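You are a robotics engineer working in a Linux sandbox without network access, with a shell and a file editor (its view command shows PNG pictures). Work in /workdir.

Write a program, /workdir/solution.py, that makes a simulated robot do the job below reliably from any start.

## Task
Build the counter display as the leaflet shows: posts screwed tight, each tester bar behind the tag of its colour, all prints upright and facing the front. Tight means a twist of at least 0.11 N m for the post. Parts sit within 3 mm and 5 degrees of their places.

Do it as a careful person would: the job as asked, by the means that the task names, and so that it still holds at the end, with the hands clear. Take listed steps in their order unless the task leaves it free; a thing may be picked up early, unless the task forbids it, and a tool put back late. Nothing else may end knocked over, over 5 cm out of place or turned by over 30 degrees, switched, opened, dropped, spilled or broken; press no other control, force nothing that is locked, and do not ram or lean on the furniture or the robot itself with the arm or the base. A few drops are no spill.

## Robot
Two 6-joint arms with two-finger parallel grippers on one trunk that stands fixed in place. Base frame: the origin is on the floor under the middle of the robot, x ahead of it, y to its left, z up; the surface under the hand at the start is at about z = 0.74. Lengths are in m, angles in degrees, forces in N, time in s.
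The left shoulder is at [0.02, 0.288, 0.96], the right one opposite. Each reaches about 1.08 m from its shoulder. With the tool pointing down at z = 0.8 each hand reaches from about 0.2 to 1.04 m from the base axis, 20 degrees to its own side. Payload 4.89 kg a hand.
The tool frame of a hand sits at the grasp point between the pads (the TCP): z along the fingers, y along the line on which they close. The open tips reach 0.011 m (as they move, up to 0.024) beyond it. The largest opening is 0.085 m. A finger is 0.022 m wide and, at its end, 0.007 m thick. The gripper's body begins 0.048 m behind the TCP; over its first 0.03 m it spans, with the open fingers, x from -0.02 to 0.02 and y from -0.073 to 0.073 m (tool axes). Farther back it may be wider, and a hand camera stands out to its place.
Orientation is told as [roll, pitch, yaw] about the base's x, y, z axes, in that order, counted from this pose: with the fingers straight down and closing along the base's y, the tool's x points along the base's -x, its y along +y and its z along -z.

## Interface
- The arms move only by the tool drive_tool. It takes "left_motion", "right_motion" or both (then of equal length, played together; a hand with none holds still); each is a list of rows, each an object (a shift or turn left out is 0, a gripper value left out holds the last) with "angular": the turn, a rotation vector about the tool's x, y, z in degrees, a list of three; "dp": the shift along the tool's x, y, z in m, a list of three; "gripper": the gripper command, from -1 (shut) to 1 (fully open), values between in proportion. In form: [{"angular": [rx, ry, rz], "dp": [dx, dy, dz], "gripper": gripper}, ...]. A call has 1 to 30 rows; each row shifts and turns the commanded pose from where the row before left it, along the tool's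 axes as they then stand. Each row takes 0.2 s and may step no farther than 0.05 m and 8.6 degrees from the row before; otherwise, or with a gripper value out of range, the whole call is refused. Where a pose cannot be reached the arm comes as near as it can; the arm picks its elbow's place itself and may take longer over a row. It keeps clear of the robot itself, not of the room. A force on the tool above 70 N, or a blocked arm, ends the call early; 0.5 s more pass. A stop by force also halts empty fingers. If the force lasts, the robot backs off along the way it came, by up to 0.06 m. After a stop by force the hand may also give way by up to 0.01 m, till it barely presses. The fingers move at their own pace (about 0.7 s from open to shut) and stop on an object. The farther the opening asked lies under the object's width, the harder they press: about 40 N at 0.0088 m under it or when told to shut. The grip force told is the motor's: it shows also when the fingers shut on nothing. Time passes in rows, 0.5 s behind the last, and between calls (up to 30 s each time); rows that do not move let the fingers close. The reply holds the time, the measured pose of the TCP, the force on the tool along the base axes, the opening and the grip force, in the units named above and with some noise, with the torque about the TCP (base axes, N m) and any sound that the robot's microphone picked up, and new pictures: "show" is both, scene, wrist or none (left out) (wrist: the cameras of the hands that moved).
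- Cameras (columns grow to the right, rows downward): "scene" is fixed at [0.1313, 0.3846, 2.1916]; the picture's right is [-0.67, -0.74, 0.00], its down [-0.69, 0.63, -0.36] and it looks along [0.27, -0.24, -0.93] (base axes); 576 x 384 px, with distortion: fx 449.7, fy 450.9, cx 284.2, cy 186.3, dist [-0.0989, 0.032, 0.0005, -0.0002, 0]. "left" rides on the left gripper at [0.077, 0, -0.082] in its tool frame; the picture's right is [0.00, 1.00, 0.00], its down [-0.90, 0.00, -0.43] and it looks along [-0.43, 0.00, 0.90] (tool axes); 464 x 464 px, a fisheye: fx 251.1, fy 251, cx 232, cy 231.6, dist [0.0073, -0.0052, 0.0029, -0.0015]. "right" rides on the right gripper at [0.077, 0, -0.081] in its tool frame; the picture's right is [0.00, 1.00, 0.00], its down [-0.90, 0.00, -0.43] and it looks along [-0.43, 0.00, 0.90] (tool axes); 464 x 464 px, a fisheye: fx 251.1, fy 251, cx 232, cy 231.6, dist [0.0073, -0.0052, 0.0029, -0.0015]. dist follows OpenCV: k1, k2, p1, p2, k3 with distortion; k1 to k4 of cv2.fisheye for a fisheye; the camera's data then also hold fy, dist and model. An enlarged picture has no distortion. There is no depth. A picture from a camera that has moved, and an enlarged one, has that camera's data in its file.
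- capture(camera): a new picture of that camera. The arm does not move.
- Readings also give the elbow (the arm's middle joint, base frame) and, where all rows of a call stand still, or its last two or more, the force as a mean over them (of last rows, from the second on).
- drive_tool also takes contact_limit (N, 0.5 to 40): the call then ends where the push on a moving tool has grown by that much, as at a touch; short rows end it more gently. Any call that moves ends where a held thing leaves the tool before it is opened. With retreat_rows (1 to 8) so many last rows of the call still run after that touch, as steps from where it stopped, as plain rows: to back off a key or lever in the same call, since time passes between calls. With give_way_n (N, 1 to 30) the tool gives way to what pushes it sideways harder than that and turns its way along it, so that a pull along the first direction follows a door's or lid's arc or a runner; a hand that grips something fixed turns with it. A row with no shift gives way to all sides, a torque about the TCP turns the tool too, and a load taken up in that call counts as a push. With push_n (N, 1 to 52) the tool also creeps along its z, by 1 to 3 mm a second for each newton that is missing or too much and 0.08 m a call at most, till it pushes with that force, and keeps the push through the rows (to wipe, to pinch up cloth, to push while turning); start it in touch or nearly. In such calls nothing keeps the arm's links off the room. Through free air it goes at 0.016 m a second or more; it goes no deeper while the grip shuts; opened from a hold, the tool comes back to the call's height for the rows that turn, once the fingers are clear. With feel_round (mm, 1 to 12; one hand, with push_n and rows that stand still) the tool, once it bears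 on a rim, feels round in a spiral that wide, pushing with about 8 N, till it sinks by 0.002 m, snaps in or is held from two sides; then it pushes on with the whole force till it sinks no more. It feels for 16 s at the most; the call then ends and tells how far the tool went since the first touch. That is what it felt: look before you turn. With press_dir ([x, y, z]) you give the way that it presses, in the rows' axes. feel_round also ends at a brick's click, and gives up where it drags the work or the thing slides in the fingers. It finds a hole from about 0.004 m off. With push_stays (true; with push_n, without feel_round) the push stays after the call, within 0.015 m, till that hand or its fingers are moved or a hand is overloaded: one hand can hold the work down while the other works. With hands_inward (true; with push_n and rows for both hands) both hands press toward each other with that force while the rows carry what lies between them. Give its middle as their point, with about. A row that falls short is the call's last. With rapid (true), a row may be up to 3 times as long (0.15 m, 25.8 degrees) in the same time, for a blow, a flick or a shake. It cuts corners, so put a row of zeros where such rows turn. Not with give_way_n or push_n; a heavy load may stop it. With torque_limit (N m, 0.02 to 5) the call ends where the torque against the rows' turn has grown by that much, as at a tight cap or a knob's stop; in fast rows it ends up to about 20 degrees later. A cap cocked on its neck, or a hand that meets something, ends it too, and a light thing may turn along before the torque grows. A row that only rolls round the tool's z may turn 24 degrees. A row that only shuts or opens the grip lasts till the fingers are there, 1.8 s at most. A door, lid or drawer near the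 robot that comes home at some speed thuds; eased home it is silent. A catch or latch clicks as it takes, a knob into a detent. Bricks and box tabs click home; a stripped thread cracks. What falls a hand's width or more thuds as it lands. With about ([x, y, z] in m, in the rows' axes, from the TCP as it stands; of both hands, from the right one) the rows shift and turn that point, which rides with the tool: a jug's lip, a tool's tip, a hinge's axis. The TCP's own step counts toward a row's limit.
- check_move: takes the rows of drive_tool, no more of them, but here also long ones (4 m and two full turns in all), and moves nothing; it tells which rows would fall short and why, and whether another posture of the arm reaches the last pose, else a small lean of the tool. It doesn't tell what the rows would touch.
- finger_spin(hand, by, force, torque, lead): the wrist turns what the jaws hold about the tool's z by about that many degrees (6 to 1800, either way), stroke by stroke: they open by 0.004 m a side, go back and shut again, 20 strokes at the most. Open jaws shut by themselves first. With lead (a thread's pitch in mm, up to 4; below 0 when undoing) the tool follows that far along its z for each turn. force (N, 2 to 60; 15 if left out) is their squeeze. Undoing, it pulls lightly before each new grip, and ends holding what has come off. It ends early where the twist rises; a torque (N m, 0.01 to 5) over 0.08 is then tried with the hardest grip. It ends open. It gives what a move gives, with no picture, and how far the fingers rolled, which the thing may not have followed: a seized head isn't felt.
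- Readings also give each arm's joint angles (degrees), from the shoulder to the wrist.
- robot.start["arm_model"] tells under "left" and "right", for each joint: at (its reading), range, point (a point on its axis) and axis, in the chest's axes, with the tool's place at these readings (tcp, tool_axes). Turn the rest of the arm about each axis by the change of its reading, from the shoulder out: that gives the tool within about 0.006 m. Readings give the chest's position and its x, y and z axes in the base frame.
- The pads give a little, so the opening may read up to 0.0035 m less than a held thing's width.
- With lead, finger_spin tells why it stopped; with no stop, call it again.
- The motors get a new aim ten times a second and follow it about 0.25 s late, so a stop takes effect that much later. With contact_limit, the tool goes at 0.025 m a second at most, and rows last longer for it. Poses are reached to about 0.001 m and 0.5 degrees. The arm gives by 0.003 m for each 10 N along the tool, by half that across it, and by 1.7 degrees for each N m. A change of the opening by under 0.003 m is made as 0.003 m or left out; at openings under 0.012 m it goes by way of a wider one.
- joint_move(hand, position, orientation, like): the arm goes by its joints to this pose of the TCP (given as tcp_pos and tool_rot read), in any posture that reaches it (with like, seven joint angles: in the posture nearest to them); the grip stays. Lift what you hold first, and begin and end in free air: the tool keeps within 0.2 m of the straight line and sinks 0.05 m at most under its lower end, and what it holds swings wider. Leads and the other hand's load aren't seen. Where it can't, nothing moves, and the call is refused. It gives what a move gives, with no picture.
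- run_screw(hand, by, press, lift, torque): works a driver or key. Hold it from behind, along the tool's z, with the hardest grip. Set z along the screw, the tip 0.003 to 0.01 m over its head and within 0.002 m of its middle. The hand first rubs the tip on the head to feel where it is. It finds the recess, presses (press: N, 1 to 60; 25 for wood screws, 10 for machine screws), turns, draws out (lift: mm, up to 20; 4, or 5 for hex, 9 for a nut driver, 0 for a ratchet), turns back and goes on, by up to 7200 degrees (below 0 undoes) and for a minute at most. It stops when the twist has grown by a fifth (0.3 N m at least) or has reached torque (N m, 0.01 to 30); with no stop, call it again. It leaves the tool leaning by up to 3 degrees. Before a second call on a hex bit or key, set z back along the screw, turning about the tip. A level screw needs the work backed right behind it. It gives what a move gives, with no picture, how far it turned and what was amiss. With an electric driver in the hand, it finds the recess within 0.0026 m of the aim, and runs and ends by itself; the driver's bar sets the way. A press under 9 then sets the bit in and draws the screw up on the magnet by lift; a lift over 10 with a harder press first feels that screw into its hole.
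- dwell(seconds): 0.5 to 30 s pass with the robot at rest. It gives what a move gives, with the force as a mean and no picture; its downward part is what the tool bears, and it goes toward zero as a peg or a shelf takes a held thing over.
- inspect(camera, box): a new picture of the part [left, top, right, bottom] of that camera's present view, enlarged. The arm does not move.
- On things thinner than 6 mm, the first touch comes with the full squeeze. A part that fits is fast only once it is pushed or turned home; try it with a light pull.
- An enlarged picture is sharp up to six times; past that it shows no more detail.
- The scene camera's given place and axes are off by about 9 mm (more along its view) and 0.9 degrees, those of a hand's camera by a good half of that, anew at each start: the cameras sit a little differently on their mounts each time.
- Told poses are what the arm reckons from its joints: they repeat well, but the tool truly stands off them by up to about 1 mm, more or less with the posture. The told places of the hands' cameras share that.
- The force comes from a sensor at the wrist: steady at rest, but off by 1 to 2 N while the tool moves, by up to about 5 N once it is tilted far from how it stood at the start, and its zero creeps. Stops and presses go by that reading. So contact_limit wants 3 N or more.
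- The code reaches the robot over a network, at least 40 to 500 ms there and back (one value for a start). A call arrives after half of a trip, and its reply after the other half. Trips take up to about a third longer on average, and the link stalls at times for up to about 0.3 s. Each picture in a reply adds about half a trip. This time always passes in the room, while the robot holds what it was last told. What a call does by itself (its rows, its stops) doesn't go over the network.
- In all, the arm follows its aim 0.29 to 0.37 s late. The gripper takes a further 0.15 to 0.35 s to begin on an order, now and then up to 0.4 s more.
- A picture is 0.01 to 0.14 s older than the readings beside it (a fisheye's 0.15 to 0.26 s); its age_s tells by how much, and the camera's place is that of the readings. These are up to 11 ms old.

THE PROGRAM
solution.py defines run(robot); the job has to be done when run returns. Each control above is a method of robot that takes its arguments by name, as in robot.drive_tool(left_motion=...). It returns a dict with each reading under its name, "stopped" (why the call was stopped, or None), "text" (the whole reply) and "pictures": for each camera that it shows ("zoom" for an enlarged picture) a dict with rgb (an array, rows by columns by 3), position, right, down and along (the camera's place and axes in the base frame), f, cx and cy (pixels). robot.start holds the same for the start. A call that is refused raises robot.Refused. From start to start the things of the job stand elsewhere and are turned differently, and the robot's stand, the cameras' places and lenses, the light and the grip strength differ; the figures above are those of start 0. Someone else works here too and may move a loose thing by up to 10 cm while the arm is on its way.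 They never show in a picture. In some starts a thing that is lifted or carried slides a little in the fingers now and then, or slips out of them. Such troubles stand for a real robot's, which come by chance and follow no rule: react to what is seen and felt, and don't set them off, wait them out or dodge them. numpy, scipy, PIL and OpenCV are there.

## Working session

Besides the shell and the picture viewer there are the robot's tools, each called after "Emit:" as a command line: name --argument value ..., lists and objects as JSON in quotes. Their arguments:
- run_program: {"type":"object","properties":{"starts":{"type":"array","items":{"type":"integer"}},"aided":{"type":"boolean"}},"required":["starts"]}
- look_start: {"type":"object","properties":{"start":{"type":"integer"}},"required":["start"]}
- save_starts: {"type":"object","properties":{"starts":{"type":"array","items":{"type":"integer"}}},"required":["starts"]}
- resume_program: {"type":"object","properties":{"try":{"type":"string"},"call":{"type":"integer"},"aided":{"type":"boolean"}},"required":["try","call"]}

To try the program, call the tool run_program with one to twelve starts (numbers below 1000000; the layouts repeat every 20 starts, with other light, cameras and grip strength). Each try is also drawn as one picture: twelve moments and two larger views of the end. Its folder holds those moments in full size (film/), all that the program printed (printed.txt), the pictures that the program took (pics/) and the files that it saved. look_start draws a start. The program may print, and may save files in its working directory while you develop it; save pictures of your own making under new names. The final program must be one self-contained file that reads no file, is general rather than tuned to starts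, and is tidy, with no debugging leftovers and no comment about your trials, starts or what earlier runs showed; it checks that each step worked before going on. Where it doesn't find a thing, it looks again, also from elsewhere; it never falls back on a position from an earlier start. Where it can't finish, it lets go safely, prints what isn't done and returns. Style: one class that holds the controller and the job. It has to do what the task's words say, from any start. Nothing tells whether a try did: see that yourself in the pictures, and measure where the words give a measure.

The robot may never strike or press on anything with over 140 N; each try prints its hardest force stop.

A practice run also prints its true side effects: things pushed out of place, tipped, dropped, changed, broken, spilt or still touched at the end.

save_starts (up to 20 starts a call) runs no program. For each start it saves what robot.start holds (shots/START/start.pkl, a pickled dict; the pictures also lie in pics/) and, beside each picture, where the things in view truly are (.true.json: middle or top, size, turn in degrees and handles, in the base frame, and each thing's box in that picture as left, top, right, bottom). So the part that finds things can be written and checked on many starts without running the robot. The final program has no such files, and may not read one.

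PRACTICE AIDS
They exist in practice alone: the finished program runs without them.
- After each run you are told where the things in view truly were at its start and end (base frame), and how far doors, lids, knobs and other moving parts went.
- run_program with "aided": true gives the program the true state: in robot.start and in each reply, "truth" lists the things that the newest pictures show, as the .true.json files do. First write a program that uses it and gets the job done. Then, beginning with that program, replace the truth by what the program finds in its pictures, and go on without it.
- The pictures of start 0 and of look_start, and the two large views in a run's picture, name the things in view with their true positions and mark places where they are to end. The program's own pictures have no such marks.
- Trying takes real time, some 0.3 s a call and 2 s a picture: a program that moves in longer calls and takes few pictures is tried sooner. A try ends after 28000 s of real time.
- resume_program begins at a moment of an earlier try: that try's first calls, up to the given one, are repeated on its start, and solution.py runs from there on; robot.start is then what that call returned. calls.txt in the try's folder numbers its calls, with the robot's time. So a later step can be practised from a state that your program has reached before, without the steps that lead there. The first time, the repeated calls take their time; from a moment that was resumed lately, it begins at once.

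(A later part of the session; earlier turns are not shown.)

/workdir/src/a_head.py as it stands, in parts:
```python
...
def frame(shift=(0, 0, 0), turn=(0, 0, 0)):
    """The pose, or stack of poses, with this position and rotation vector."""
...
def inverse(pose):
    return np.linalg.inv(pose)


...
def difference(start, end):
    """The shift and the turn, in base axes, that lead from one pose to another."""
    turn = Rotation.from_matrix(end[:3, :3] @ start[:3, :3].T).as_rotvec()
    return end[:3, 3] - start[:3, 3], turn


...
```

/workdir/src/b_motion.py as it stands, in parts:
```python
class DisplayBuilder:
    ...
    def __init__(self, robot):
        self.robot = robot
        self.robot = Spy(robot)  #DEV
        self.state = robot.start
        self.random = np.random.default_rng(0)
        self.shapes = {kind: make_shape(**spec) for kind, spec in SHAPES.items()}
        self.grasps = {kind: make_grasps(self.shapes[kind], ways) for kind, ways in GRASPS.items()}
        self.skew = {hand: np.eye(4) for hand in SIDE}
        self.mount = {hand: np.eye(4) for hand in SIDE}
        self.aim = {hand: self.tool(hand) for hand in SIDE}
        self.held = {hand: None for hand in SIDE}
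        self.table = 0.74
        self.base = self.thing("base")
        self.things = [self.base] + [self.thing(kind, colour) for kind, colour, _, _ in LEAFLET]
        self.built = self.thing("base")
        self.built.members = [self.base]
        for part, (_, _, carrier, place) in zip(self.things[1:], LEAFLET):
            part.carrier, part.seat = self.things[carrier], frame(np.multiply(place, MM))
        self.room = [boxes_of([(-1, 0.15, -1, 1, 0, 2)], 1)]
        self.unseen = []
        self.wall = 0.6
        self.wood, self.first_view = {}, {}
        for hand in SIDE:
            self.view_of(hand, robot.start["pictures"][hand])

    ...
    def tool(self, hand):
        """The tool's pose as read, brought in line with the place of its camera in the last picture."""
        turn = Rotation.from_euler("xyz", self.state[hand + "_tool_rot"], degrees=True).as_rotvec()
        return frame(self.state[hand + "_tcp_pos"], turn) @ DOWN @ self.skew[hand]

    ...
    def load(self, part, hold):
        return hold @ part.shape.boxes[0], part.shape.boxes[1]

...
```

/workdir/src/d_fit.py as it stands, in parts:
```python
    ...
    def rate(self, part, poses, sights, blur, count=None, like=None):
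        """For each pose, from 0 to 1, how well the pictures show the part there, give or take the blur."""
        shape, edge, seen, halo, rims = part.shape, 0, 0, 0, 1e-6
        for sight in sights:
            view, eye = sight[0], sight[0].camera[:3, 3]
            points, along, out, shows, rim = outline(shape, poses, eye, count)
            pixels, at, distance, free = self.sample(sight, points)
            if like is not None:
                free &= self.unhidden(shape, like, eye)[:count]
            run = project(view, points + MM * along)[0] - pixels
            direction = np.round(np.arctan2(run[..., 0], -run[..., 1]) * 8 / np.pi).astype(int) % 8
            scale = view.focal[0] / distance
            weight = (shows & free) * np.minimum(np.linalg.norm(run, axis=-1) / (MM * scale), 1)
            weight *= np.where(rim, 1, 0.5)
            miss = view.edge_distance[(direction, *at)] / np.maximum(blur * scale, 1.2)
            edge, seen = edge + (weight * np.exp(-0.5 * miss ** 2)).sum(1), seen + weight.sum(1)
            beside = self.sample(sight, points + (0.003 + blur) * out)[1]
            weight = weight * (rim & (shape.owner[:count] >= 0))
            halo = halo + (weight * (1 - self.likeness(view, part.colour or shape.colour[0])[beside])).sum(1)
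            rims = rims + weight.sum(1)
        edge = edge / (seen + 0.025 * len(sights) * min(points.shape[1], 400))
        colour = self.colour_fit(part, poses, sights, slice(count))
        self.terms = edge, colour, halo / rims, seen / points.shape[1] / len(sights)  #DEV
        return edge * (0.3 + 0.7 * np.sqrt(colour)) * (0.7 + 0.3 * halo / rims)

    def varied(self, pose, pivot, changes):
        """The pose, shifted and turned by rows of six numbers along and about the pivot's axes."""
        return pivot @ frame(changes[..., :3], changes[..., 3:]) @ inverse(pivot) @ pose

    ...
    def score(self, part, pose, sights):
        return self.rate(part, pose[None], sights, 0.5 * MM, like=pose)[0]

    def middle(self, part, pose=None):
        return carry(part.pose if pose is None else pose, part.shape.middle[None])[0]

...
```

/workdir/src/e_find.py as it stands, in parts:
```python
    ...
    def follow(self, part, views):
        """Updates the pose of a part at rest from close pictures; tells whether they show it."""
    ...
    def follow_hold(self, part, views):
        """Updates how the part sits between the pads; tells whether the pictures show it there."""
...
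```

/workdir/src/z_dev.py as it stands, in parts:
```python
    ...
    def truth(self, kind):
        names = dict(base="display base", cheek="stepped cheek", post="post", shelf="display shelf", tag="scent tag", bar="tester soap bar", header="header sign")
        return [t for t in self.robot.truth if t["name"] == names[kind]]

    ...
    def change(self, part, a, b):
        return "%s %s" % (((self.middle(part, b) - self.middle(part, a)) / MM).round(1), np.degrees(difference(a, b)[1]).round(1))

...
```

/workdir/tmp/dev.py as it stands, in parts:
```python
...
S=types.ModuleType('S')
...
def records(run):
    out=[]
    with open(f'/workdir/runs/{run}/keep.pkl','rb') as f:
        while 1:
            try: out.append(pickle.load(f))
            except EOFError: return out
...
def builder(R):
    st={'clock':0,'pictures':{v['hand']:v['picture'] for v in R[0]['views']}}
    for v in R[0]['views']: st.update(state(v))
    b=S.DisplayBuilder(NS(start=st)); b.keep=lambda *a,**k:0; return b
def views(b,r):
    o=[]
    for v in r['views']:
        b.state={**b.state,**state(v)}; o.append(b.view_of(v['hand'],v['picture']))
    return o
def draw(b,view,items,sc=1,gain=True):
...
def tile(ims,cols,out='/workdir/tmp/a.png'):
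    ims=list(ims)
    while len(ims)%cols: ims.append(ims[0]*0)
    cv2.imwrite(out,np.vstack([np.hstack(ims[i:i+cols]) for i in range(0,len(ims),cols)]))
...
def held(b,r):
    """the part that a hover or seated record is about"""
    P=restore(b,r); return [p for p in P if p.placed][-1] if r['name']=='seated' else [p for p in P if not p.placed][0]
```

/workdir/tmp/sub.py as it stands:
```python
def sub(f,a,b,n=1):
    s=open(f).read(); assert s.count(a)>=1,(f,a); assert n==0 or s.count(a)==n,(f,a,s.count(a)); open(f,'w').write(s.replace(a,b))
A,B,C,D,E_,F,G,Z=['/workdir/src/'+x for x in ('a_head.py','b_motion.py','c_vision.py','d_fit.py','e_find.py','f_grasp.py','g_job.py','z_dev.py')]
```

View /workdir/tmp/a.png

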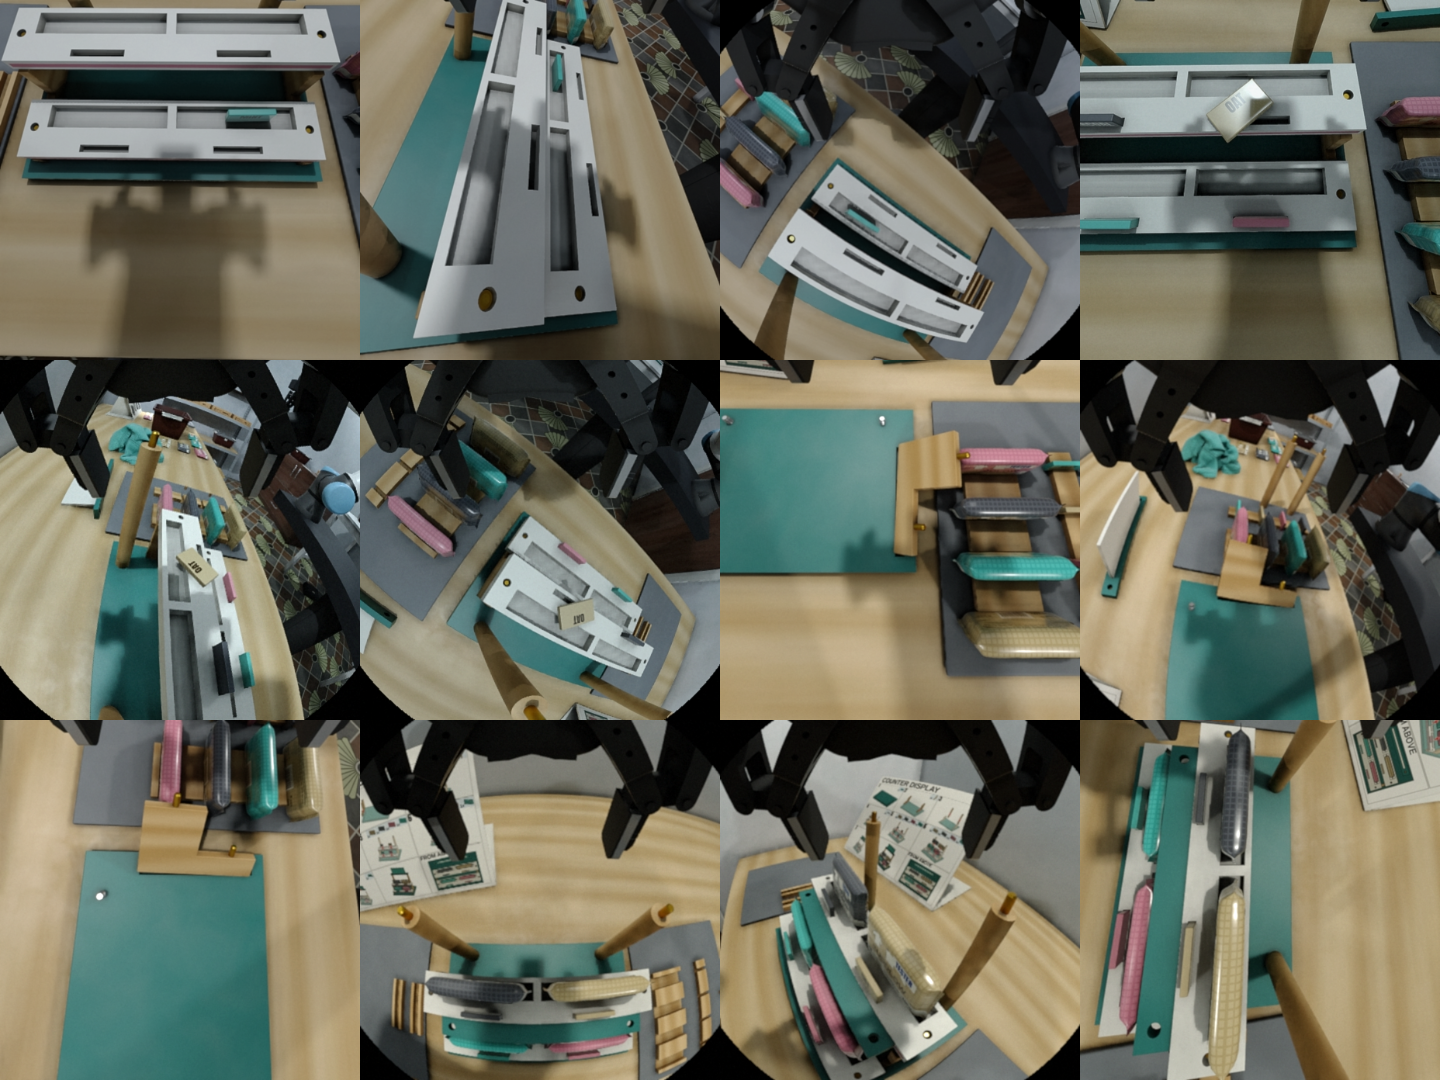

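```bash
cd /workdir; p(){ echo "--- $1"; grep -B$3 -A$4 -m1 "$2" runs/027_start$1/log.txt | grep -v "follow shelf\|follow base" | cut -c1-118; }; p 88 "hold oat tag" 4 0; p 82 "TROUBLE" 14 0; p 84 "TROUBLE" 4 3;  p 96 "TROUBLE" 13 0; p 97 TROUBLE 13 0; p 98 "charcoal tag doesn" 13 0; grep -B2 "met some" runs/027_start98/log.txt | cut -c1-118
```

```text
--- 88
 953 == oat tag
 953  plan oat tag right cost 0.2 width 0.006 along [0. -0. -1.] [0. 0. 39.]
 964  follow oat tag 0.71 [-0.1 1.2 0.9] [0.1 -0. -0.7] | err [-1.2 2.3 2.8] y-90.0 t0
 970  shut right 0.0061 37.2 [0.2, 0.3, -0.7]
 977  hold oat tag 0.55 [-1.1 -3.2 -12.7] [0.4 0.4 0.7] | err [-1.7 -1.3 -10.5] y-89.0 t2
--- 82
 263  follow cheek 0.60 [0.1 0.7 -0.3] [0. 0. 0.3] | err [1.3 -0.1 0.4] y-88.0 t0
 270  shut left 0.0099 25.8 [0.6, 0.8, 0.8]
 277  hold cheek 0.45 [-0.1 0.7 -4.8] [-0.3 0.5 -0.3] | err [0.6 -0.4 -5.] y-90.0 t0
 283  hold cheek 0.44 [0.7 0.2 0.5] [-0. 1.1 -0.1] | err [1.9 0.3 -4.5] y-90.0 t0
 292  peck [0. 0.] [1.1 0.2 6.1] [0.2, -0.3, 1.3]
 294  push [0.6 -0.1 5.7] [0.3, -0.5, 1.3]
 304  seated cheek 0.23 0.44 [-1. -0.3 5.3] [-0.2 -5.4 -0.1] | err [3.4 0.4 -6.3] y-90.0 t5
 310  seated cheek 0.39 0.53 [-1.5 -0.4 5.1] [0.3 -5.2 0.2] | err [3.9 -0.8 -6.2] y-90.0 t5
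 316  seated cheek 0.00 0.44 [-1.4 0.2 6.1] [0.1 -5.2 -0.] | err [3.5 -0.6 -5.7] y-90.0 t5
 316  TROUBLE the cheek doesn't sit in its place
--- 84
1235  seated shelf 0.71 0.37 [-1.9 1.4 8.4] [-0.1 -1.3 -0.3] | err [-0.8 0.3 0.6] y-90.0 t0
1235 == mint tag
1235  plan mint tag right cost 10.8 width 0.046 along [1. 0. 0.] [-20. 0. 12.]
1251  follow mint tag 0.49 [-1.3 2. 1.7] [0. 0. -0.1] | err [55.9 -3.8 -1.5] y-90.0 t0
1255  TROUBLE the right hand met something on its way to the mint tag
1272  search mint tag 0.59 [611. -376.1 763.9] [0. 0.3 0.1]
1272  plan mint tag right cost 0.3 width 0.006 along [0. -0. -1.] [0. 0. 39.]
1288  follow mint tag 0.82 [-0.1 0.5 1.2] [0.3 0.1 -0.2] | err [-0.2 0.4 2.1] y-90.0 t0
--- 96
 949  shut right 0.006 36.6 [-1.3, 0.2, 0.9]
 956  hold charcoal tag 0.55 [-0.2 1.7 -3.3] [-0.6 -0.4 -0.4] | err [0.5 1.1 -2.4] y-90.0 t1
 961  hold charcoal tag 0.50 [0.5 1. -2.9] [0.3 0. -0.] | err [0.9 2.3 -5.1] y-90.0 t1
 970  peck [0. 0.] [-0.1 -0.6 4.3] [-1.1, 0.2, 0.4]
 972  push [-0.1 -0.4 4.2] [-0.7, 0.2, 0.8]
 982  seated charcoal tag 0.33 0.44 [1.7 -1.8 12.8] [-0.4 -2.5 -0.5] | err [-0.4 4. -5.] y-90.0 t15
 989  seated charcoal tag 0.48 0.47 [-0.8 0.4 6.] [-12. -2. 1.6] | err [-0.2 4. -4.5] y-90.0 t15
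 994  seated charcoal tag 0.30 0.66 [0.9 2.6 4.2] [-15.3 0.4 -0.2] | err [-0.1 -2.6 -5.] y-90.0 t15
 994  TROUBLE the charcoal tag doesn't sit in its place
--- 97
 891  shut right 0.0059 34.7 [2.8, 1.4, 0.6]
 898  hold mint tag 0.67 [-0.8 2.4 -5.7] [-0.1 -0.5 0.3] | err [0. 4.2 -4.2] y-91.0 t1
 903  hold mint tag 0.65 [-0.1 0.4 -1.2] [-0. -0.1 -0.1] | err [-0.6 4.1 -5.1] y-90.0 t1
 914  peck [0. 0.] [0.2 0.5 3.5] [0.6, 0.1, 1.3]
 915  push [0.3 0.6 3.5] [0.5, -0.2, 1.9]
 928  seated mint tag 0.30 0.37 [3.7 -0.3 11.3] [0.7 1.7 1.] | err [0.1 2.5 -3.2] y-90.0 t16
 935  seated mint tag 0.57 0.80 [-0.1 2.6 4.8] [-15.4 0.5 0.4] | err [0.7 -2.6 -2.9] y-90.0 t16
 941  seated mint tag 0.30 0.65 [1. 2.7 3.8] [-15.2 -0.1 0.8] | err [0.5 -1.9 -2.7] y-90.0 t16
 941  TROUBLE the mint tag doesn't sit in its place
--- 98
 963 == charcoal tag
 963  plan charcoal tag right cost 0.1 width 0.006 along [0. -0. -1.] [0. 0. 39.]
 973  follow charcoal tag 0.60 [1. -0.6 0.3] [0.2 0.2 0.4] | err [-1.1 -0.3 2.1] y-90.0 t0
 979  shut right 0.0061 33.1 [0.6, -0.2, 0.5]
 987  hold charcoal tag 0.46 [0.9 0.1 0.1] [0.5 0.5 0.1] | err [-0.5 -0.5 1.8] y-90.0 t1
 996  peck [0. 0.] [0.3 0.2 -0.9] [0.5, -0.4, 0.8]
1006  seated charcoal tag 0.00 0.60 [1. -4.8 -0.5] [0.4 -0.9 0.3] | err [-1.9 4.6 1.7] y-90.0 t0
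1013  seated charcoal tag 0.00 0.70 [0. -4.9 -0.5] [-0.3 0.4 -0.1] | err [-1.6 5.1 2.3] y-90.0 t0
1019  seated charcoal tag 0.71 0.46 [-0.9 -0.6 10.3] [0.9 -3.2 0.6] | err [-1.8 0.1 1.9] y-90.0 t0
1019  TROUBLE the charcoal tag doesn't sit in its place
 672  plan shelf left cost 0.0 width 0.056 along [0. -0. -1.] [0. 0. 23.]
 685  follow shelf 0.76 [0.2 0.4 1.2] [-0.8 0.4 0.] | err [0.2 0.9 0.8] y2.0 t0
 692  TROUBLE the left hand met something on its way to the shelf
--
 706  plan shelf left cost 0.3 width 0.056 along [0. -0. -1.] [0. 0. 23.]
 731  follow shelf 0.76 [0.7 0.6 0.3] [-0.5 0.4 0.] | err [0.1 1.1 0.6] y2.0 t0
 738  TROUBLE the left hand met something on its way to the shelf
--
1290  plan header left cost 1.1 width 0.006 along [0. -0.5 -0.87] [0. 8. 84.]
1299  follow header 0.55 [1.1 1. -0.] [-0.1 0.2 -0.1] | err [0.3 0.2 0.1] y-9.0 t2
1306  TROUBLE the left hand met something on its way to the header
```

```bash
cd /workdir; awk '$2>680 && $2<696' runs/027_start98/calls.txt | tr '\n' ';'; echo; sed -n 1,45p runs/027_start84/log.txt | grep -v "post\|cheek\|shelf\|calib" | cut -c1-90; grep "mint tag" runs/027_start84/log.txt | sed -n 1,14p | cut -c1-90
```

```text
160 681.2 s drive_tool;161 685.4 s drive_tool;162 685.5 s capture;163 685.6 s inspect;164 690.2 s drive_tool;165 692.3 s drive_tool;166 693.6 s drive_tool;
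   0  base 0.52 [600.1 -48.5 763.7] [0. 0. -179.9]
  23  base 0.53 [599.7 -49.4 765.7] [-0. -0. -179.9]
  34  base 0.77 [600.1 -25.5 764.5] [-0. 0. 0.2]
 169  search mint bar 0.65 [498.9 -275. 783.4] [0. 0.2 -0.2]
 169  search rose bar 0.67 [611.7 -275.3 782.3] [-0. 0.1 179.8]
 169  search charcoal bar 0.41 [554.8 -274.3 784.5] [-0. 0. 179.]
 169  search oat bar 0.54 [443.1 -275. 781.9] [-0. -0. -0.1]
 169  search mint tag 0.46 [611.4 -376.8 764.2] [-0. -0. 1.4]
 201  closer mint tag 0.46 [611.2 -376.7 764.9] [0. -0. -178.5]
 201  search mint tag 0.57 [668.2 -381.7 759.8] [-78.2 63.1 77.8]
 201  search rose tag 0.66 [499.1 -376.5 764.5] [-0. -0. 0.4]
 201  search charcoal tag 0.46 [442.9 -376.4 763.7] [-0. 0. 179.7]
 232  closer charcoal tag 0.46 [442.9 -376.2 764.3] [-0. 0. 180.]
 232  search charcoal tag 0.46 [443. -375.9 765.1] [0.1 0. 179.8]
 232  search charcoal tag 0.46 [443. -376. 765.3] [0.3 0.2 179.7]
 232  search oat tag 0.48 [555. -376.4 764.5] [-0. -0. 0.8]
 276  search header 0.00 
 322  search header 0.00 
 378  search header 0.00 
 428  search header 0.00 
 476  search header 0.00 
 514  search header 0.28 [871.1 129.8 748.3] [65.2 -76.6 59.3]
 553  closer header 0.27 [870.9 129.8 752.6] [70.8 -84.4 55.7]
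 596  shut left 0.0099 24.8 [-0.4, 0.4, 0.5]
 601  follow base 0.68 [1.4 0.3 0.1] [0.3 0.2 0.5] | err [1.8 0.6 0.4] y-90.0 t0
 608  follow base 0.67 [-0.2 0. 0.3] [0. 0.1 0.] | err [1.5 0.6 0.7] y-90.0 t0
 617  peck [0. 0.] [-0.3 0.2 10.] [-0.2, 0.1, 0.5]
 622  peck [0.2 -0.2] [0.4 -0. 10.4] [-0.5, 0.3, 0.3]
 625  peck [-0.2 -0.6] [-0.2 -0.3 9.8] [-0.4, 1.2, 0.5]
 630  peck [0.4 -0.8] [0.8 -0.8 10.7] [-0.5, 0.3, 0.4]
 632  peck [0.2 0.8] [-0.1 0.3 9.4] [-0.5, 0.3, 0.3]
 169  search mint tag 0.46 [611.4 -376.8 764.2] [-0. -0. 1.4]
 201  closer mint tag 0.46 [611.2 -376.7 764.9] [0. -0. -178.5]
 201  search mint tag 0.57 [668.2 -381.7 759.8] [-78.2 63.1 77.8]
1235 == mint tag
1235  plan mint tag right cost 10.8 width 0.046 along [1. 0. 0.] [-20. 0. 12.]
1251  follow mint tag 0.49 [-1.3 2. 1.7] [0. 0. -0.1] | err [55.9 -3.8 -1.5] y-90.0 t0
1255  TROUBLE the right hand met something on its way to the mint tag
1272  search mint tag 0.59 [611. -376.1 763.9] [0. 0.3 0.1]
1272  plan mint tag right cost 0.3 width 0.006 along [0. -0. -1.] [0. 0. 39.]
1288  follow mint tag 0.82 [-0.1 0.5 1.2] [0.3 0.1 -0.2] | err [-0.2 0.4 2.1] y-90.0 t0
1304  hold mint tag 0.60 [-0.6 0.3 -3.1] [0.7 -0.2 0.9] | err [-0.7 0.5 1.] y-89.0 t1
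1308  hold mint tag 0.59 [0. 0.1 0.5] [-0.1 0.3 0.6] | err [-1. 0.6 1.3] y-91.0 t1
1334  seated mint tag 0.72 0.32 [0.8 0.5 9.2] [0.1 -1. 0.1] | err [-0.2 0.3 2.1] y-91.0 t0
```

```bash
cd /workdir/tmp; cat > t33.py <<'EOF'
from dev import *
ims=[]
for run,name,t0 in (('027_start88','oat tag',0),('027_start96','charcoal tag',0),('027_start97','mint tag',0),('027_start82','cheek',270)):
    R=records(run); b=builder(R)
    r=[r for r in R if r['name']=='hover' and r['part']==name and r['clock']>t0][0]
    p=held(b,r); b.held[r['hand']]=p; V=views(b,r); pose=V[-1].tool@p.hold
    ims+=[cv2.resize(draw(b,V[0],[(p,pose)],3)[300:1000,350:1050],(360,360),interpolation=cv2.INTER_AREA),cv2.resize(draw(b,V[1],[(p,pose)],1),(360,360))]
tile(ims,4)
EOF
python t33.py
```

```text
(no output)
```

View /workdir/tmp/a.png

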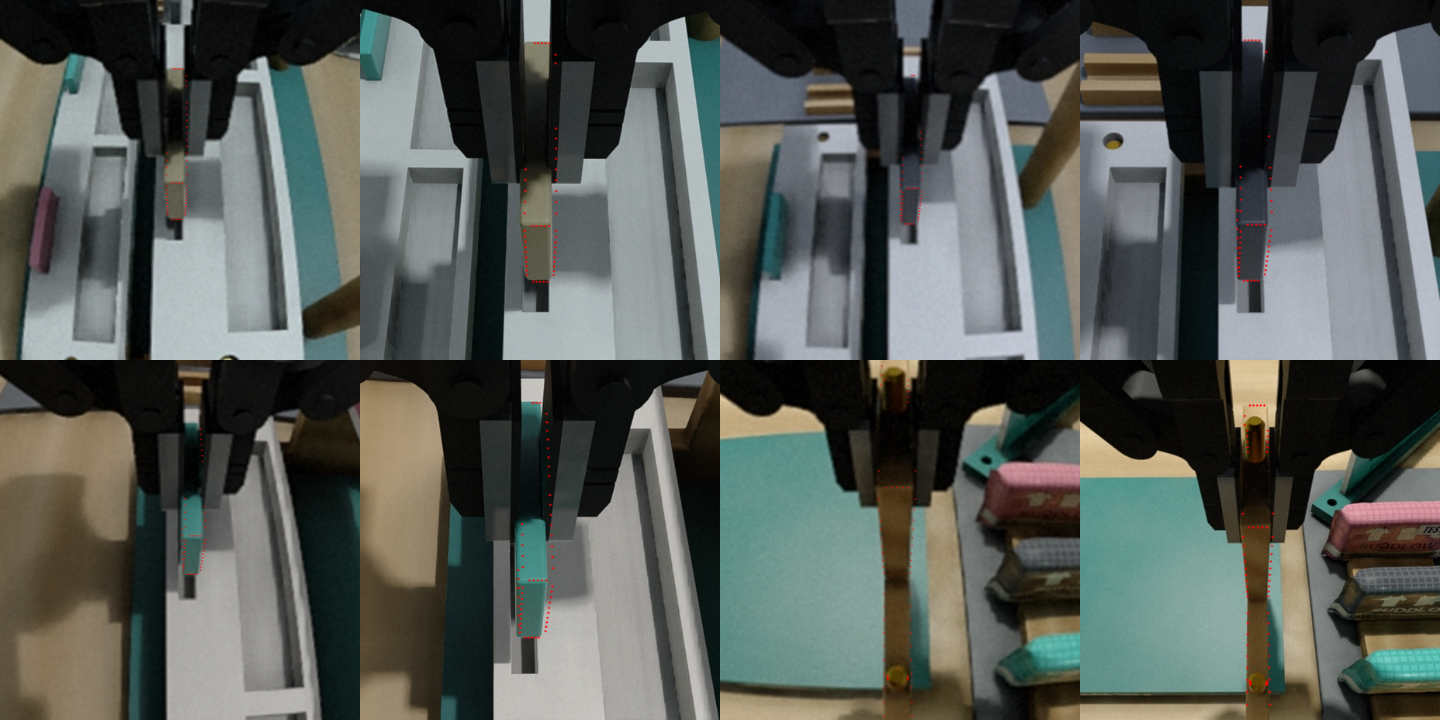

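```bash
cd /workdir/tmp; cat t20.py; cat > t34.py <<'EOF'
from dev import *
ims=[]
for run,name,t0 in (('027_start88','oat tag',0),('027_start96','charcoal tag',0),('027_start97','mint tag',0),('027_start82','cheek',270)):
    R=records(run); b=builder(R); b.log=lambda *a:print(*a)
    r=[r for r in R if r['name']=='hover' and r['part']==name and r['clock']>t0][0]
    p=held(b,r); b.held[r['hand']]=p; V=views(b,r); pose=V[-1].tool@p.hold
    pol=b.polish; out=[]
    def spy(part,st,sights,*a):
        f=pol(part,st,sights,*a); s=b.score(part,f,sights); out.append((s,f)); print('   %.2f'%s,b.change(part,pose,f),np.ravel(b.terms)); return f
    b.polish=spy; b.follow_hold(p,V)
    ims+=[draw(b,V[1],[(p,f)],3)[:1100,500:860] for f in (out[0][1],p.pose)]
tile([cv2.resize(i,(180,550),interpolation=cv2.INTER_AREA) for i in ims],8)
EOF
python t34.py
```

```text
from dev import *
import copy,collections
MM,DEG=S.MM,S.DEG
kinds=sys.argv[1].split(','); res=collections.defaultdict(list)
P=[(0,0,0),(0,4,0),(0,8,0),(2.5,0,0),(-2.5,0,0),(0,0,5),(0,0,-5)]
for run in sys.argv[2:] or ('021_start61','021_start62','021_start63','021_start64','021_start66'):
  R=records(run); b=builder(R); seen=set(); b.log=lambda *a:0
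  for r in R:
    if r['name']!='hover' or r['part'].split()[-1] not in kinds: continue
    restore(b,r); p=[t for t in b.things if t.name==r['part'] and not t.placed][0]
    if id(p) in seen: continue
    seen.add(id(p)); b.robot.truth=r['truth']
    b.held={'left':p,'right':None}; V=views(b,r); tool=V[-1].tool; prior=tool@p.hold
    c=p.carrier; b.follow(c,V); T=b.truth(c.kind); m=b.middle(c)
    off=m-min(T,key=lambda t:np.linalg.norm(t['centre']-m))['centre'] if T else np.array([0,0,.0015])
    m=b.middle(p,prior); true=min(b.truth(p.kind),key=lambda t:np.linalg.norm(t['centre']-m))['centre']+off
    ref=S.frame(true-m)@prior; foot=np.array([[0,0,0.]]); line=[]
    for dy,dz,t in P:
        st=S.frame([0,dy*MM,dz*MM])@b.varied(ref,tool@S.frame(.015*S.Z),np.array([0,0,0,0,t*DEG,0]))
        p.hold=S.inverse(tool)@st; p.pose=st; ok=b.follow_hold(p,V)
        e=(S.carry(p.pose,foot)-S.carry(ref,foot))[0]/MM; line.append([*e,S.difference(ref,p.pose)[1][0]/DEG,b.score(p,p.pose,b.sights(V,p))])
    res[p.kind].append(line)
for k,L in res.items():
    L=np.array(L); print(k,len(L),'score min/median',L[:,0,4].min().round(2),np.median(L[:,0,4]).round(2))
    for j,pp in enumerate(P):
      if j!=1: print('  ',pp,'mean',L[:,j,:4].mean(0).round(1),'sd',L[:,j,:4].std(0).round(1),'max',np.abs(L[:,j,:4]).max(0).round(1))
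   0.45 [-0.2  0.3  0. ] [ 0.5  0.3 -0.3] [0.64 0.34 1.   0.29]
   0.51 [-1.1  0.3  0.1] [ 0.6 -0.2  0.6] [0.75 0.29 1.   0.29]
   0.54 [-0.8 -1.8  0.9] [14.8 -1.5  0.9] [0.69 0.48 1.   0.38]
   0.49 [-1.1  0.8 -1. ] [ 0.4 -0.4  0.9] [0.72 0.28 1.   0.29]
   0.42 [-0.9 -0.8 -8.2] [0.1 0.1 0.2] [0.57 0.45 0.89 0.3 ]
   0.55 [ -1.1  -3.4 -10.4] [-2.3  0.1  0.5] [0.7  0.54 0.91 0.3 ]
   0.55 [ -1.2  -2.9 -12.5] [-0.5  0.4  0.7] [0.68 0.54 0.94 0.3 ]
  hold oat tag 0.51 [-1.  -0.1 -0.1] [ 0.6 -0.2  0.7] 
   0.51 [-0.2  0.2 -0.6] [0.3 0.  0.1] [0.71 0.56 0.56 0.26]
   0.57 [-0.2  2.8 -6.5] [-0.3 -0.5 -0.1] [0.75 0.67 0.56 0.25]
   0.56 [-0.2  2.7 -6.2] [-2.3 -0.2 -0.1] [0.76 0.61 0.58 0.24]
   0.55 [-0.3  1.7 -3.9] [-0.6 -0.6 -0.1] [0.75 0.61 0.55 0.26]
   0.57 [-0.1  2.7 -6.4] [-1.3 -0.5 -0.3] [0.76 0.64 0.57 0.24]
   0.57 [-0.1  2.8 -6.5] [-1.1 -0.4 -0.2] [0.76 0.65 0.57 0.24]
   0.47 [  0.2  -2.4 -14. ] [-1.6  0.2 -0.3] [0.58 0.71 0.67 0.27]
  hold charcoal tag 0.57 [-0.2  2.8 -6.1] [-0.3 -0.5 -0.1] 
   0.51 [-0.4 -0.2  0.5] [-0.  -0.1 -0.2] [0.67 0.45 1.   0.29]
   0.62 [-1.6 -0.4  0.8] [-0.1  0.3  0.5] [0.74 0.6  1.   0.28]
   0.68 [-1.2 -0.3  0.3] [ 1.3 -1.4  0.3] [0.79 0.62 1.   0.28]
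   0.64 [-1.   0.6 -1.6] [ 0.9 -0.6  0.5] [0.79 0.54 1.   0.29]
   0.62 [-0.8  1.4 -3.4] [ 0.4 -0.3  0.1] [0.77 0.52 1.   0.29]
   0.62 [-0.8  1.8 -5.8] [-1.6 -0.2  0.1] [0.75 0.58 1.   0.3 ]
   0.48 [ -0.6   2.5 -11.3] [ 1.5 -0.2 -0.1] [0.57 0.61 0.97 0.3 ]
  hold mint tag 0.68 [-1.2 -0.3  0.3] [ 1.3 -1.5  0.3] 
   0.43 [0.2 0.4 0.4] [-0.4 -0.  -0.1] [0.63 0.39 0.81 0.26]
   0.44 [-0.1  0.3 -8.1] [-0.3  0.7 -0.3] [0.63 0.4  0.84 0.26]
   0.49 [ 1.4  0.5 -3.3] [-0.6  3.7 -0. ] [0.69 0.4  0.86 0.27]
   0.45 [-0.1  0.4 -5. ] [-0.5  0.4 -0.4] [0.63 0.41 0.86 0.25]
   0.46 [ 0.7  0.4 -4.2] [-0.4  2.2 -0.3] [0.64 0.41 0.86 0.25]
   0.45 [-0.   0.4 -8.2] [-0.3  0.7  0.3] [0.64 0.39 0.84 0.26]
   0.45 [ 0.1  0.4 -8.4] [-0.5  0.6 -0.1] [0.63 0.41 0.85 0.26]
  hold cheek 0.45 [-0.2  0.6 -4.8] [-0.4  0.5 -0.4] 
```

View /workdir/tmp/a.png

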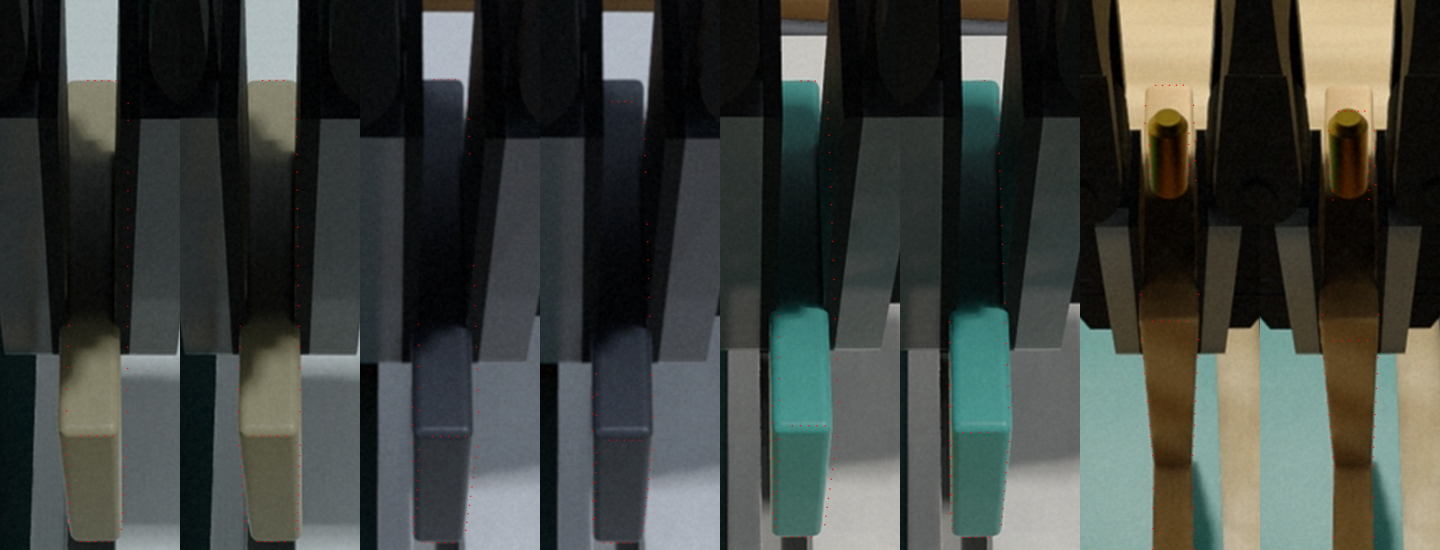

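```bash
cd /workdir/tmp; cat > e4.py <<'EOF'
from sub import *
sub(D,'''            miss = view.edge_distance[(direction, *at)] / np.maximum(blur * scale, 1.2)
''','''            if like is not None:
                crowd = np.bincount(direction[0], weight[0], 8) @ np.cos((np.arange(8)[:, None] - direction[0]) * np.pi / 8) ** 8
                rarity = (crowd + 0.1 * weight[0].sum() + 1) ** -self.balance
                weight = weight * rarity * weight[0].sum() / (weight[0] @ rarity + 1e-9)
            miss = view.edge_distance[(direction, *at)] / np.maximum(blur * scale, 1.2)
''')
sub(B,"        self.table = 0.74\n","        self.table = 0.74\n        self.balance = 1\n")
EOF
python e4.py; cat > t35.py <<'EOF'
from dev import *
MM,DEG=S.MM,S.DEG
P=[(0,0,0),(0,3,0),(0,6,0),(2,0,0),(0,0,4)]
res=[]
for run in sys.argv[2:]:
  R=records(run); b=builder(R); seen=set(); b.log=lambda *a:0; pol=b.polish
  for r in R:
    if r['name']!='hover': continue
    p=held(b,r)
    if id(p) in seen or (p.kind=='bar' and p.colour in('rose','mint')): continue
    seen.add(id(p)); b.robot.truth=r['truth']; b.polish=pol
    b.held={'left':None,'right':None}; b.held[r['hand']]=p; V=views(b,r); tool=V[-1].tool; prior=tool@p.hold
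    c=p.carrier; b.follow(c,V); T=b.truth(c.kind); m=b.middle(c)
    off=m-min(T,key=lambda t:np.linalg.norm(t['centre']-m))['centre'] if T else np.array([0,0,.0015])
    m=b.middle(p,prior); true=min(b.truth(p.kind),key=lambda t:np.linalg.norm(t['centre']-m))['centre']+off
    real=(true-m)/MM
    for dy,dz,t in P:
        s=1 if b.random.random()<.5 else -1
        st=S.frame([0,s*dy*MM,dz*MM])@b.varied(prior,tool@S.frame(.015*S.Z),np.array([0,0,0,0,s*t*DEG,0])); out=[]
        def spy(part,x,sights,*a):
            f=pol(part,x,sights,*a); E=[]
            for b.balance in (0,1,2): b.score(part,f,sights); E.append(b.terms[0][0])
            b.balance=1
            out.append([*E,b.terms[1][0],b.terms[2][0],*(b.middle(p,f)-b.middle(p,st))/MM,np.linalg.norm(S.difference(st,f)[1]),*(b.middle(p,f)-true)/MM,np.linalg.norm(S.difference(prior,f)[1])/DEG]); return f
        b.polish=spy; p.hold=S.inverse(tool)@st; p.pose=st; b.follow_hold(p,V)
        res.append((run,p.name,(dy,dz,t),real,np.array(out)))
  pickle.dump(res,open(sys.argv[1],'wb'))
EOF
export OMP_NUM_THREADS=1 OPENBLAS_NUM_THREADS=1; (timeout 1500 python t35.py h1.pkl 027_start{80,82,84,85,86,88} & timeout 1500 python t35.py h2.pkl 027_start{91,96,97,98,99}; wait) 2>&1 | tail -5
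```

```text
(no output)
```

```bash
cd /workdir/tmp; cat > t36.py <<'EOF'
import pickle,numpy as np
np.set_printoptions(precision=1,suppress=True,linewidth=200)
L=pickle.load(open('h1.pkl','rb'))+pickle.load(open('h2.pkl','rb'))
print('real slides',[(r[-2:],n,real.round()) for r,n,p,real,_ in L if p==(0,0,0) and np.abs(real).max()>3.5])
def rule(e,cw,sink,pen=.012,rot=.75):
    def f(C):
        sh=C[:,5:8].copy(); sh[:,2]*=np.where(sh[:,2]<0,sink,1)
        w=C[:,e]*((0.3+0.7*np.sqrt(C[:,3]))*(0.7+0.3*C[:,4]))**cw*0.75**(1-cw)-pen*np.linalg.norm(sh,axis=1)-rot*C[:,8]
        return C[w.argmax()]
    return f
K=['cheek','post','shelf','tag','bar','header']
def ev(name,f):
    s=''
    for k in K:
        for unp in (1,0):
            E=np.array([f(C)[9:13] for r,n,p,real,C in L if n.endswith(k) and (p==(0,0,0))==unp])
            bad=(np.abs(E[:,2]-np.median(E[:,2]))>2.7)|(np.abs(E[:,:2]).max(1)>2.2)|(E[:,3]>3)
            s+=' %s%2d'%(k[:3]+' ' if unp else '/',bad.sum())
    print(name.ljust(22),s)
ev('best',lambda C:C[(np.linalg.norm(C[:,9:12],axis=1)+C[:,12]/2).argmin()])
for e in (0,1,2):
  for cw in (1,0):
    for sink,pen in ((.3,.012),(.6,.012),(.3,.025)): ev(f'e{e} c{cw} s{sink} p{pen}',rule(e,cw,sink,pen))
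EOF
python t36.py
```

```text
real slides [('80', 'cheek', array([  1.,   0., -13.])), ('85', 'cheek', array([ 0.,  0., -9.])), ('86', 'mint tag', array([-1.,  1., -4.])), ('88', 'shelf', array([ 1.,  1., -5.])), ('91', 'header', array([  1.,  -1., -25.])), ('97', 'shelf', array([ 0., -1., -4.])), ('97', 'rose tag', array([ 1.,  0., -6.]))]
best                    che  0 / 4 pos  0 / 0 she  0 / 0 tag  0 / 4 bar  0 / 4 hea  1 / 4
e0 c1 s0.3 p0.012       che  1 /18 pos  0 / 1 she  0 / 0 tag  4 /32 bar  0 /11 hea  1 / 8
e0 c1 s0.6 p0.012       che  1 /17 pos  0 / 1 she  0 / 0 tag  3 /28 bar  0 /11 hea  1 / 8
e0 c1 s0.3 p0.025       che  1 /16 pos  0 / 1 she  0 / 0 tag  3 /31 bar  0 / 9 hea  1 / 6
e0 c0 s0.3 p0.012       che  1 /15 pos  0 / 1 she  0 / 0 tag  2 /26 bar  0 /12 hea  1 / 6
e0 c0 s0.6 p0.012       che  1 /19 pos  0 / 1 she  0 / 0 tag  3 /23 bar  0 /12 hea  1 / 6
e0 c0 s0.3 p0.025       che  1 /17 pos  0 / 1 she  0 / 0 tag  3 /23 bar  0 /10 hea  1 / 5
e1 c1 s0.3 p0.012       che  2 /19 pos  0 / 1 she  0 / 0 tag  3 /22 bar  0 /11 hea  1 / 8
e1 c1 s0.6 p0.012       che  1 /16 pos  0 / 1 she  0 / 0 tag  2 /21 bar  0 /10 hea  1 / 8
e1 c1 s0.3 p0.025       che  1 /13 pos  0 / 1 she  0 / 0 tag  2 /18 bar  0 /10 hea  1 / 5
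e1 c0 s0.3 p0.012       che  3 /19 pos  0 / 1 she  0 / 0 tag  2 /20 bar  0 /10 hea  1 / 5
e1 c0 s0.6 p0.012       che  1 /17 pos  0 / 1 she  0 / 0 tag  1 /16 bar  0 /10 hea  1 / 7
e1 c0 s0.3 p0.025       che  1 /17 pos  0 / 1 she  0 / 0 tag  1 /17 bar  0 / 9 hea  1 / 5
e2 c1 s0.3 p0.012       che  3 /26 pos  0 / 1 she  0 / 0 tag  3 /17 bar  0 /10 hea  1 / 7
e2 c1 s0.6 p0.012       che  4 /24 pos  0 / 1 she  0 / 0 tag  2 /16 bar  0 / 9 hea  1 / 7
e2 c1 s0.3 p0.025       che  3 /19 pos  0 / 1 she  0 / 0 tag  2 /13 bar  0 / 8 hea  1 / 5
e2 c0 s0.3 p0.012       che  4 /28 pos  0 / 1 she  0 / 0 tag  1 /16 bar  0 /10 hea  1 / 5
e2 c0 s0.6 p0.012       che  4 /27 pos  0 / 1 she  0 / 0 tag  1 /14 bar  0 /10 hea  1 / 5
e2 c0 s0.3 p0.025       che  3 /20 pos  0 / 1 she  0 / 0 tag  1 /16 bar  0 / 8 hea  1 / 5
```

```bash
cd /workdir/tmp; python - <<'EOF'
s=open('t36.py').read()
s=s[:s.index("for e in (0,1,2)")].replace("print('real","0 and print('real")+'''
def rule2(e,cw,lat,sink,flat,rot=.75):
    def f(C):
        sh=C[:,5:8]; side=np.linalg.norm(np.c_[sh[:,:2],np.maximum(sh[:,2],0)],axis=1); dn=np.maximum(-sh[:,2],0)
        w=C[:,e]*((0.3+0.7*np.sqrt(C[:,3]))*(0.7+0.3*C[:,4]))**cw*0.75**(1-cw)-lat*side**2/(1+side/4)-sink*dn-flat*np.minimum(dn/3,1)-rot*C[:,8]
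        return C[w.argmax()]
    return f
for e in (1,2):
  for cw in (0,):
    for lat in (.01,.025):
      for sink,flat in ((.003,0),(.002,.02),(.002,.04)): ev(f'e{e} l{lat} s{sink} f{flat}',rule2(e,cw,lat,sink,flat))
import collections
f=rule2(1,0,.01,.002,.02)
for k in ('cheek','tag','bar'):
  c=collections.Counter()
  for r,n,p,real,C in L:
    if n.endswith(k):
        E=f(C)[9:13]; c[p]+=int(abs(E[2])>3.2 or np.abs(E[:2]).max()>2.2 or E[3]>3)
  print(k,dict(c))
'''
open('t37.py','w').write(s)
EOF
python t37.py
```

```text
best                    che  0 / 4 pos  0 / 0 she  0 / 0 tag  0 / 4 bar  0 / 4 hea  1 / 4
e1 l0.01 s0.003 f0      che  2 /17 pos  0 / 2 she  0 / 0 tag  1 /19 bar  0 / 8 hea  1 / 4
e1 l0.01 s0.002 f0.02   che  1 /17 pos  0 / 1 she  0 / 0 tag  1 /15 bar  0 / 6 hea  1 / 5
e1 l0.01 s0.002 f0.04   che  1 /18 pos  0 / 1 she  0 / 0 tag  1 /15 bar  0 / 6 hea  1 / 6
e1 l0.025 s0.003 f0     che  2 /20 pos  0 / 8 she  0 / 0 tag  1 /22 bar  0 /10 hea  1 / 5
e1 l0.025 s0.002 f0.02  che  2 /21 pos  0 / 7 she  0 / 0 tag  1 /19 bar  0 / 9 hea  1 / 5
e1 l0.025 s0.002 f0.04  che  1 /20 pos  0 / 6 she  0 / 0 tag  0 /15 bar  0 / 8 hea  1 / 6
e2 l0.01 s0.003 f0      che  4 /22 pos  0 / 2 she  0 / 0 tag  1 /13 bar  0 / 7 hea  1 / 5
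e2 l0.01 s0.002 f0.02   che  2 /21 pos  0 / 2 she  0 / 0 tag  1 /12 bar  0 / 6 hea  1 / 5
e2 l0.01 s0.002 f0.04   che  2 /21 pos  0 / 1 she  0 / 0 tag  1 /13 bar  0 / 6 hea  1 / 6
e2 l0.025 s0.003 f0     che  2 /23 pos  0 / 3 she  0 / 0 tag  1 /16 bar  0 /12 hea  1 / 6
e2 l0.025 s0.002 f0.02  che  2 /24 pos  0 / 3 she  0 / 0 tag  0 /15 bar  0 /11 hea  1 / 5
e2 l0.025 s0.002 f0.04  che  2 /22 pos  0 / 3 she  0 / 0 tag  0 /12 bar  0 /11 hea  1 / 6
cheek {(0, 0, 0): 1, (0, 3, 0): 2, (0, 6, 0): 3, (2, 0, 0): 3, (0, 0, 4): 9}
tag {(0, 0, 0): 2, (0, 3, 0): 0, (0, 6, 0): 0, (2, 0, 0): 4, (0, 0, 4): 11}
bar {(0, 0, 0): 0, (0, 3, 0): 0, (0, 6, 0): 0, (2, 0, 0): 1, (0, 0, 4): 5}
```

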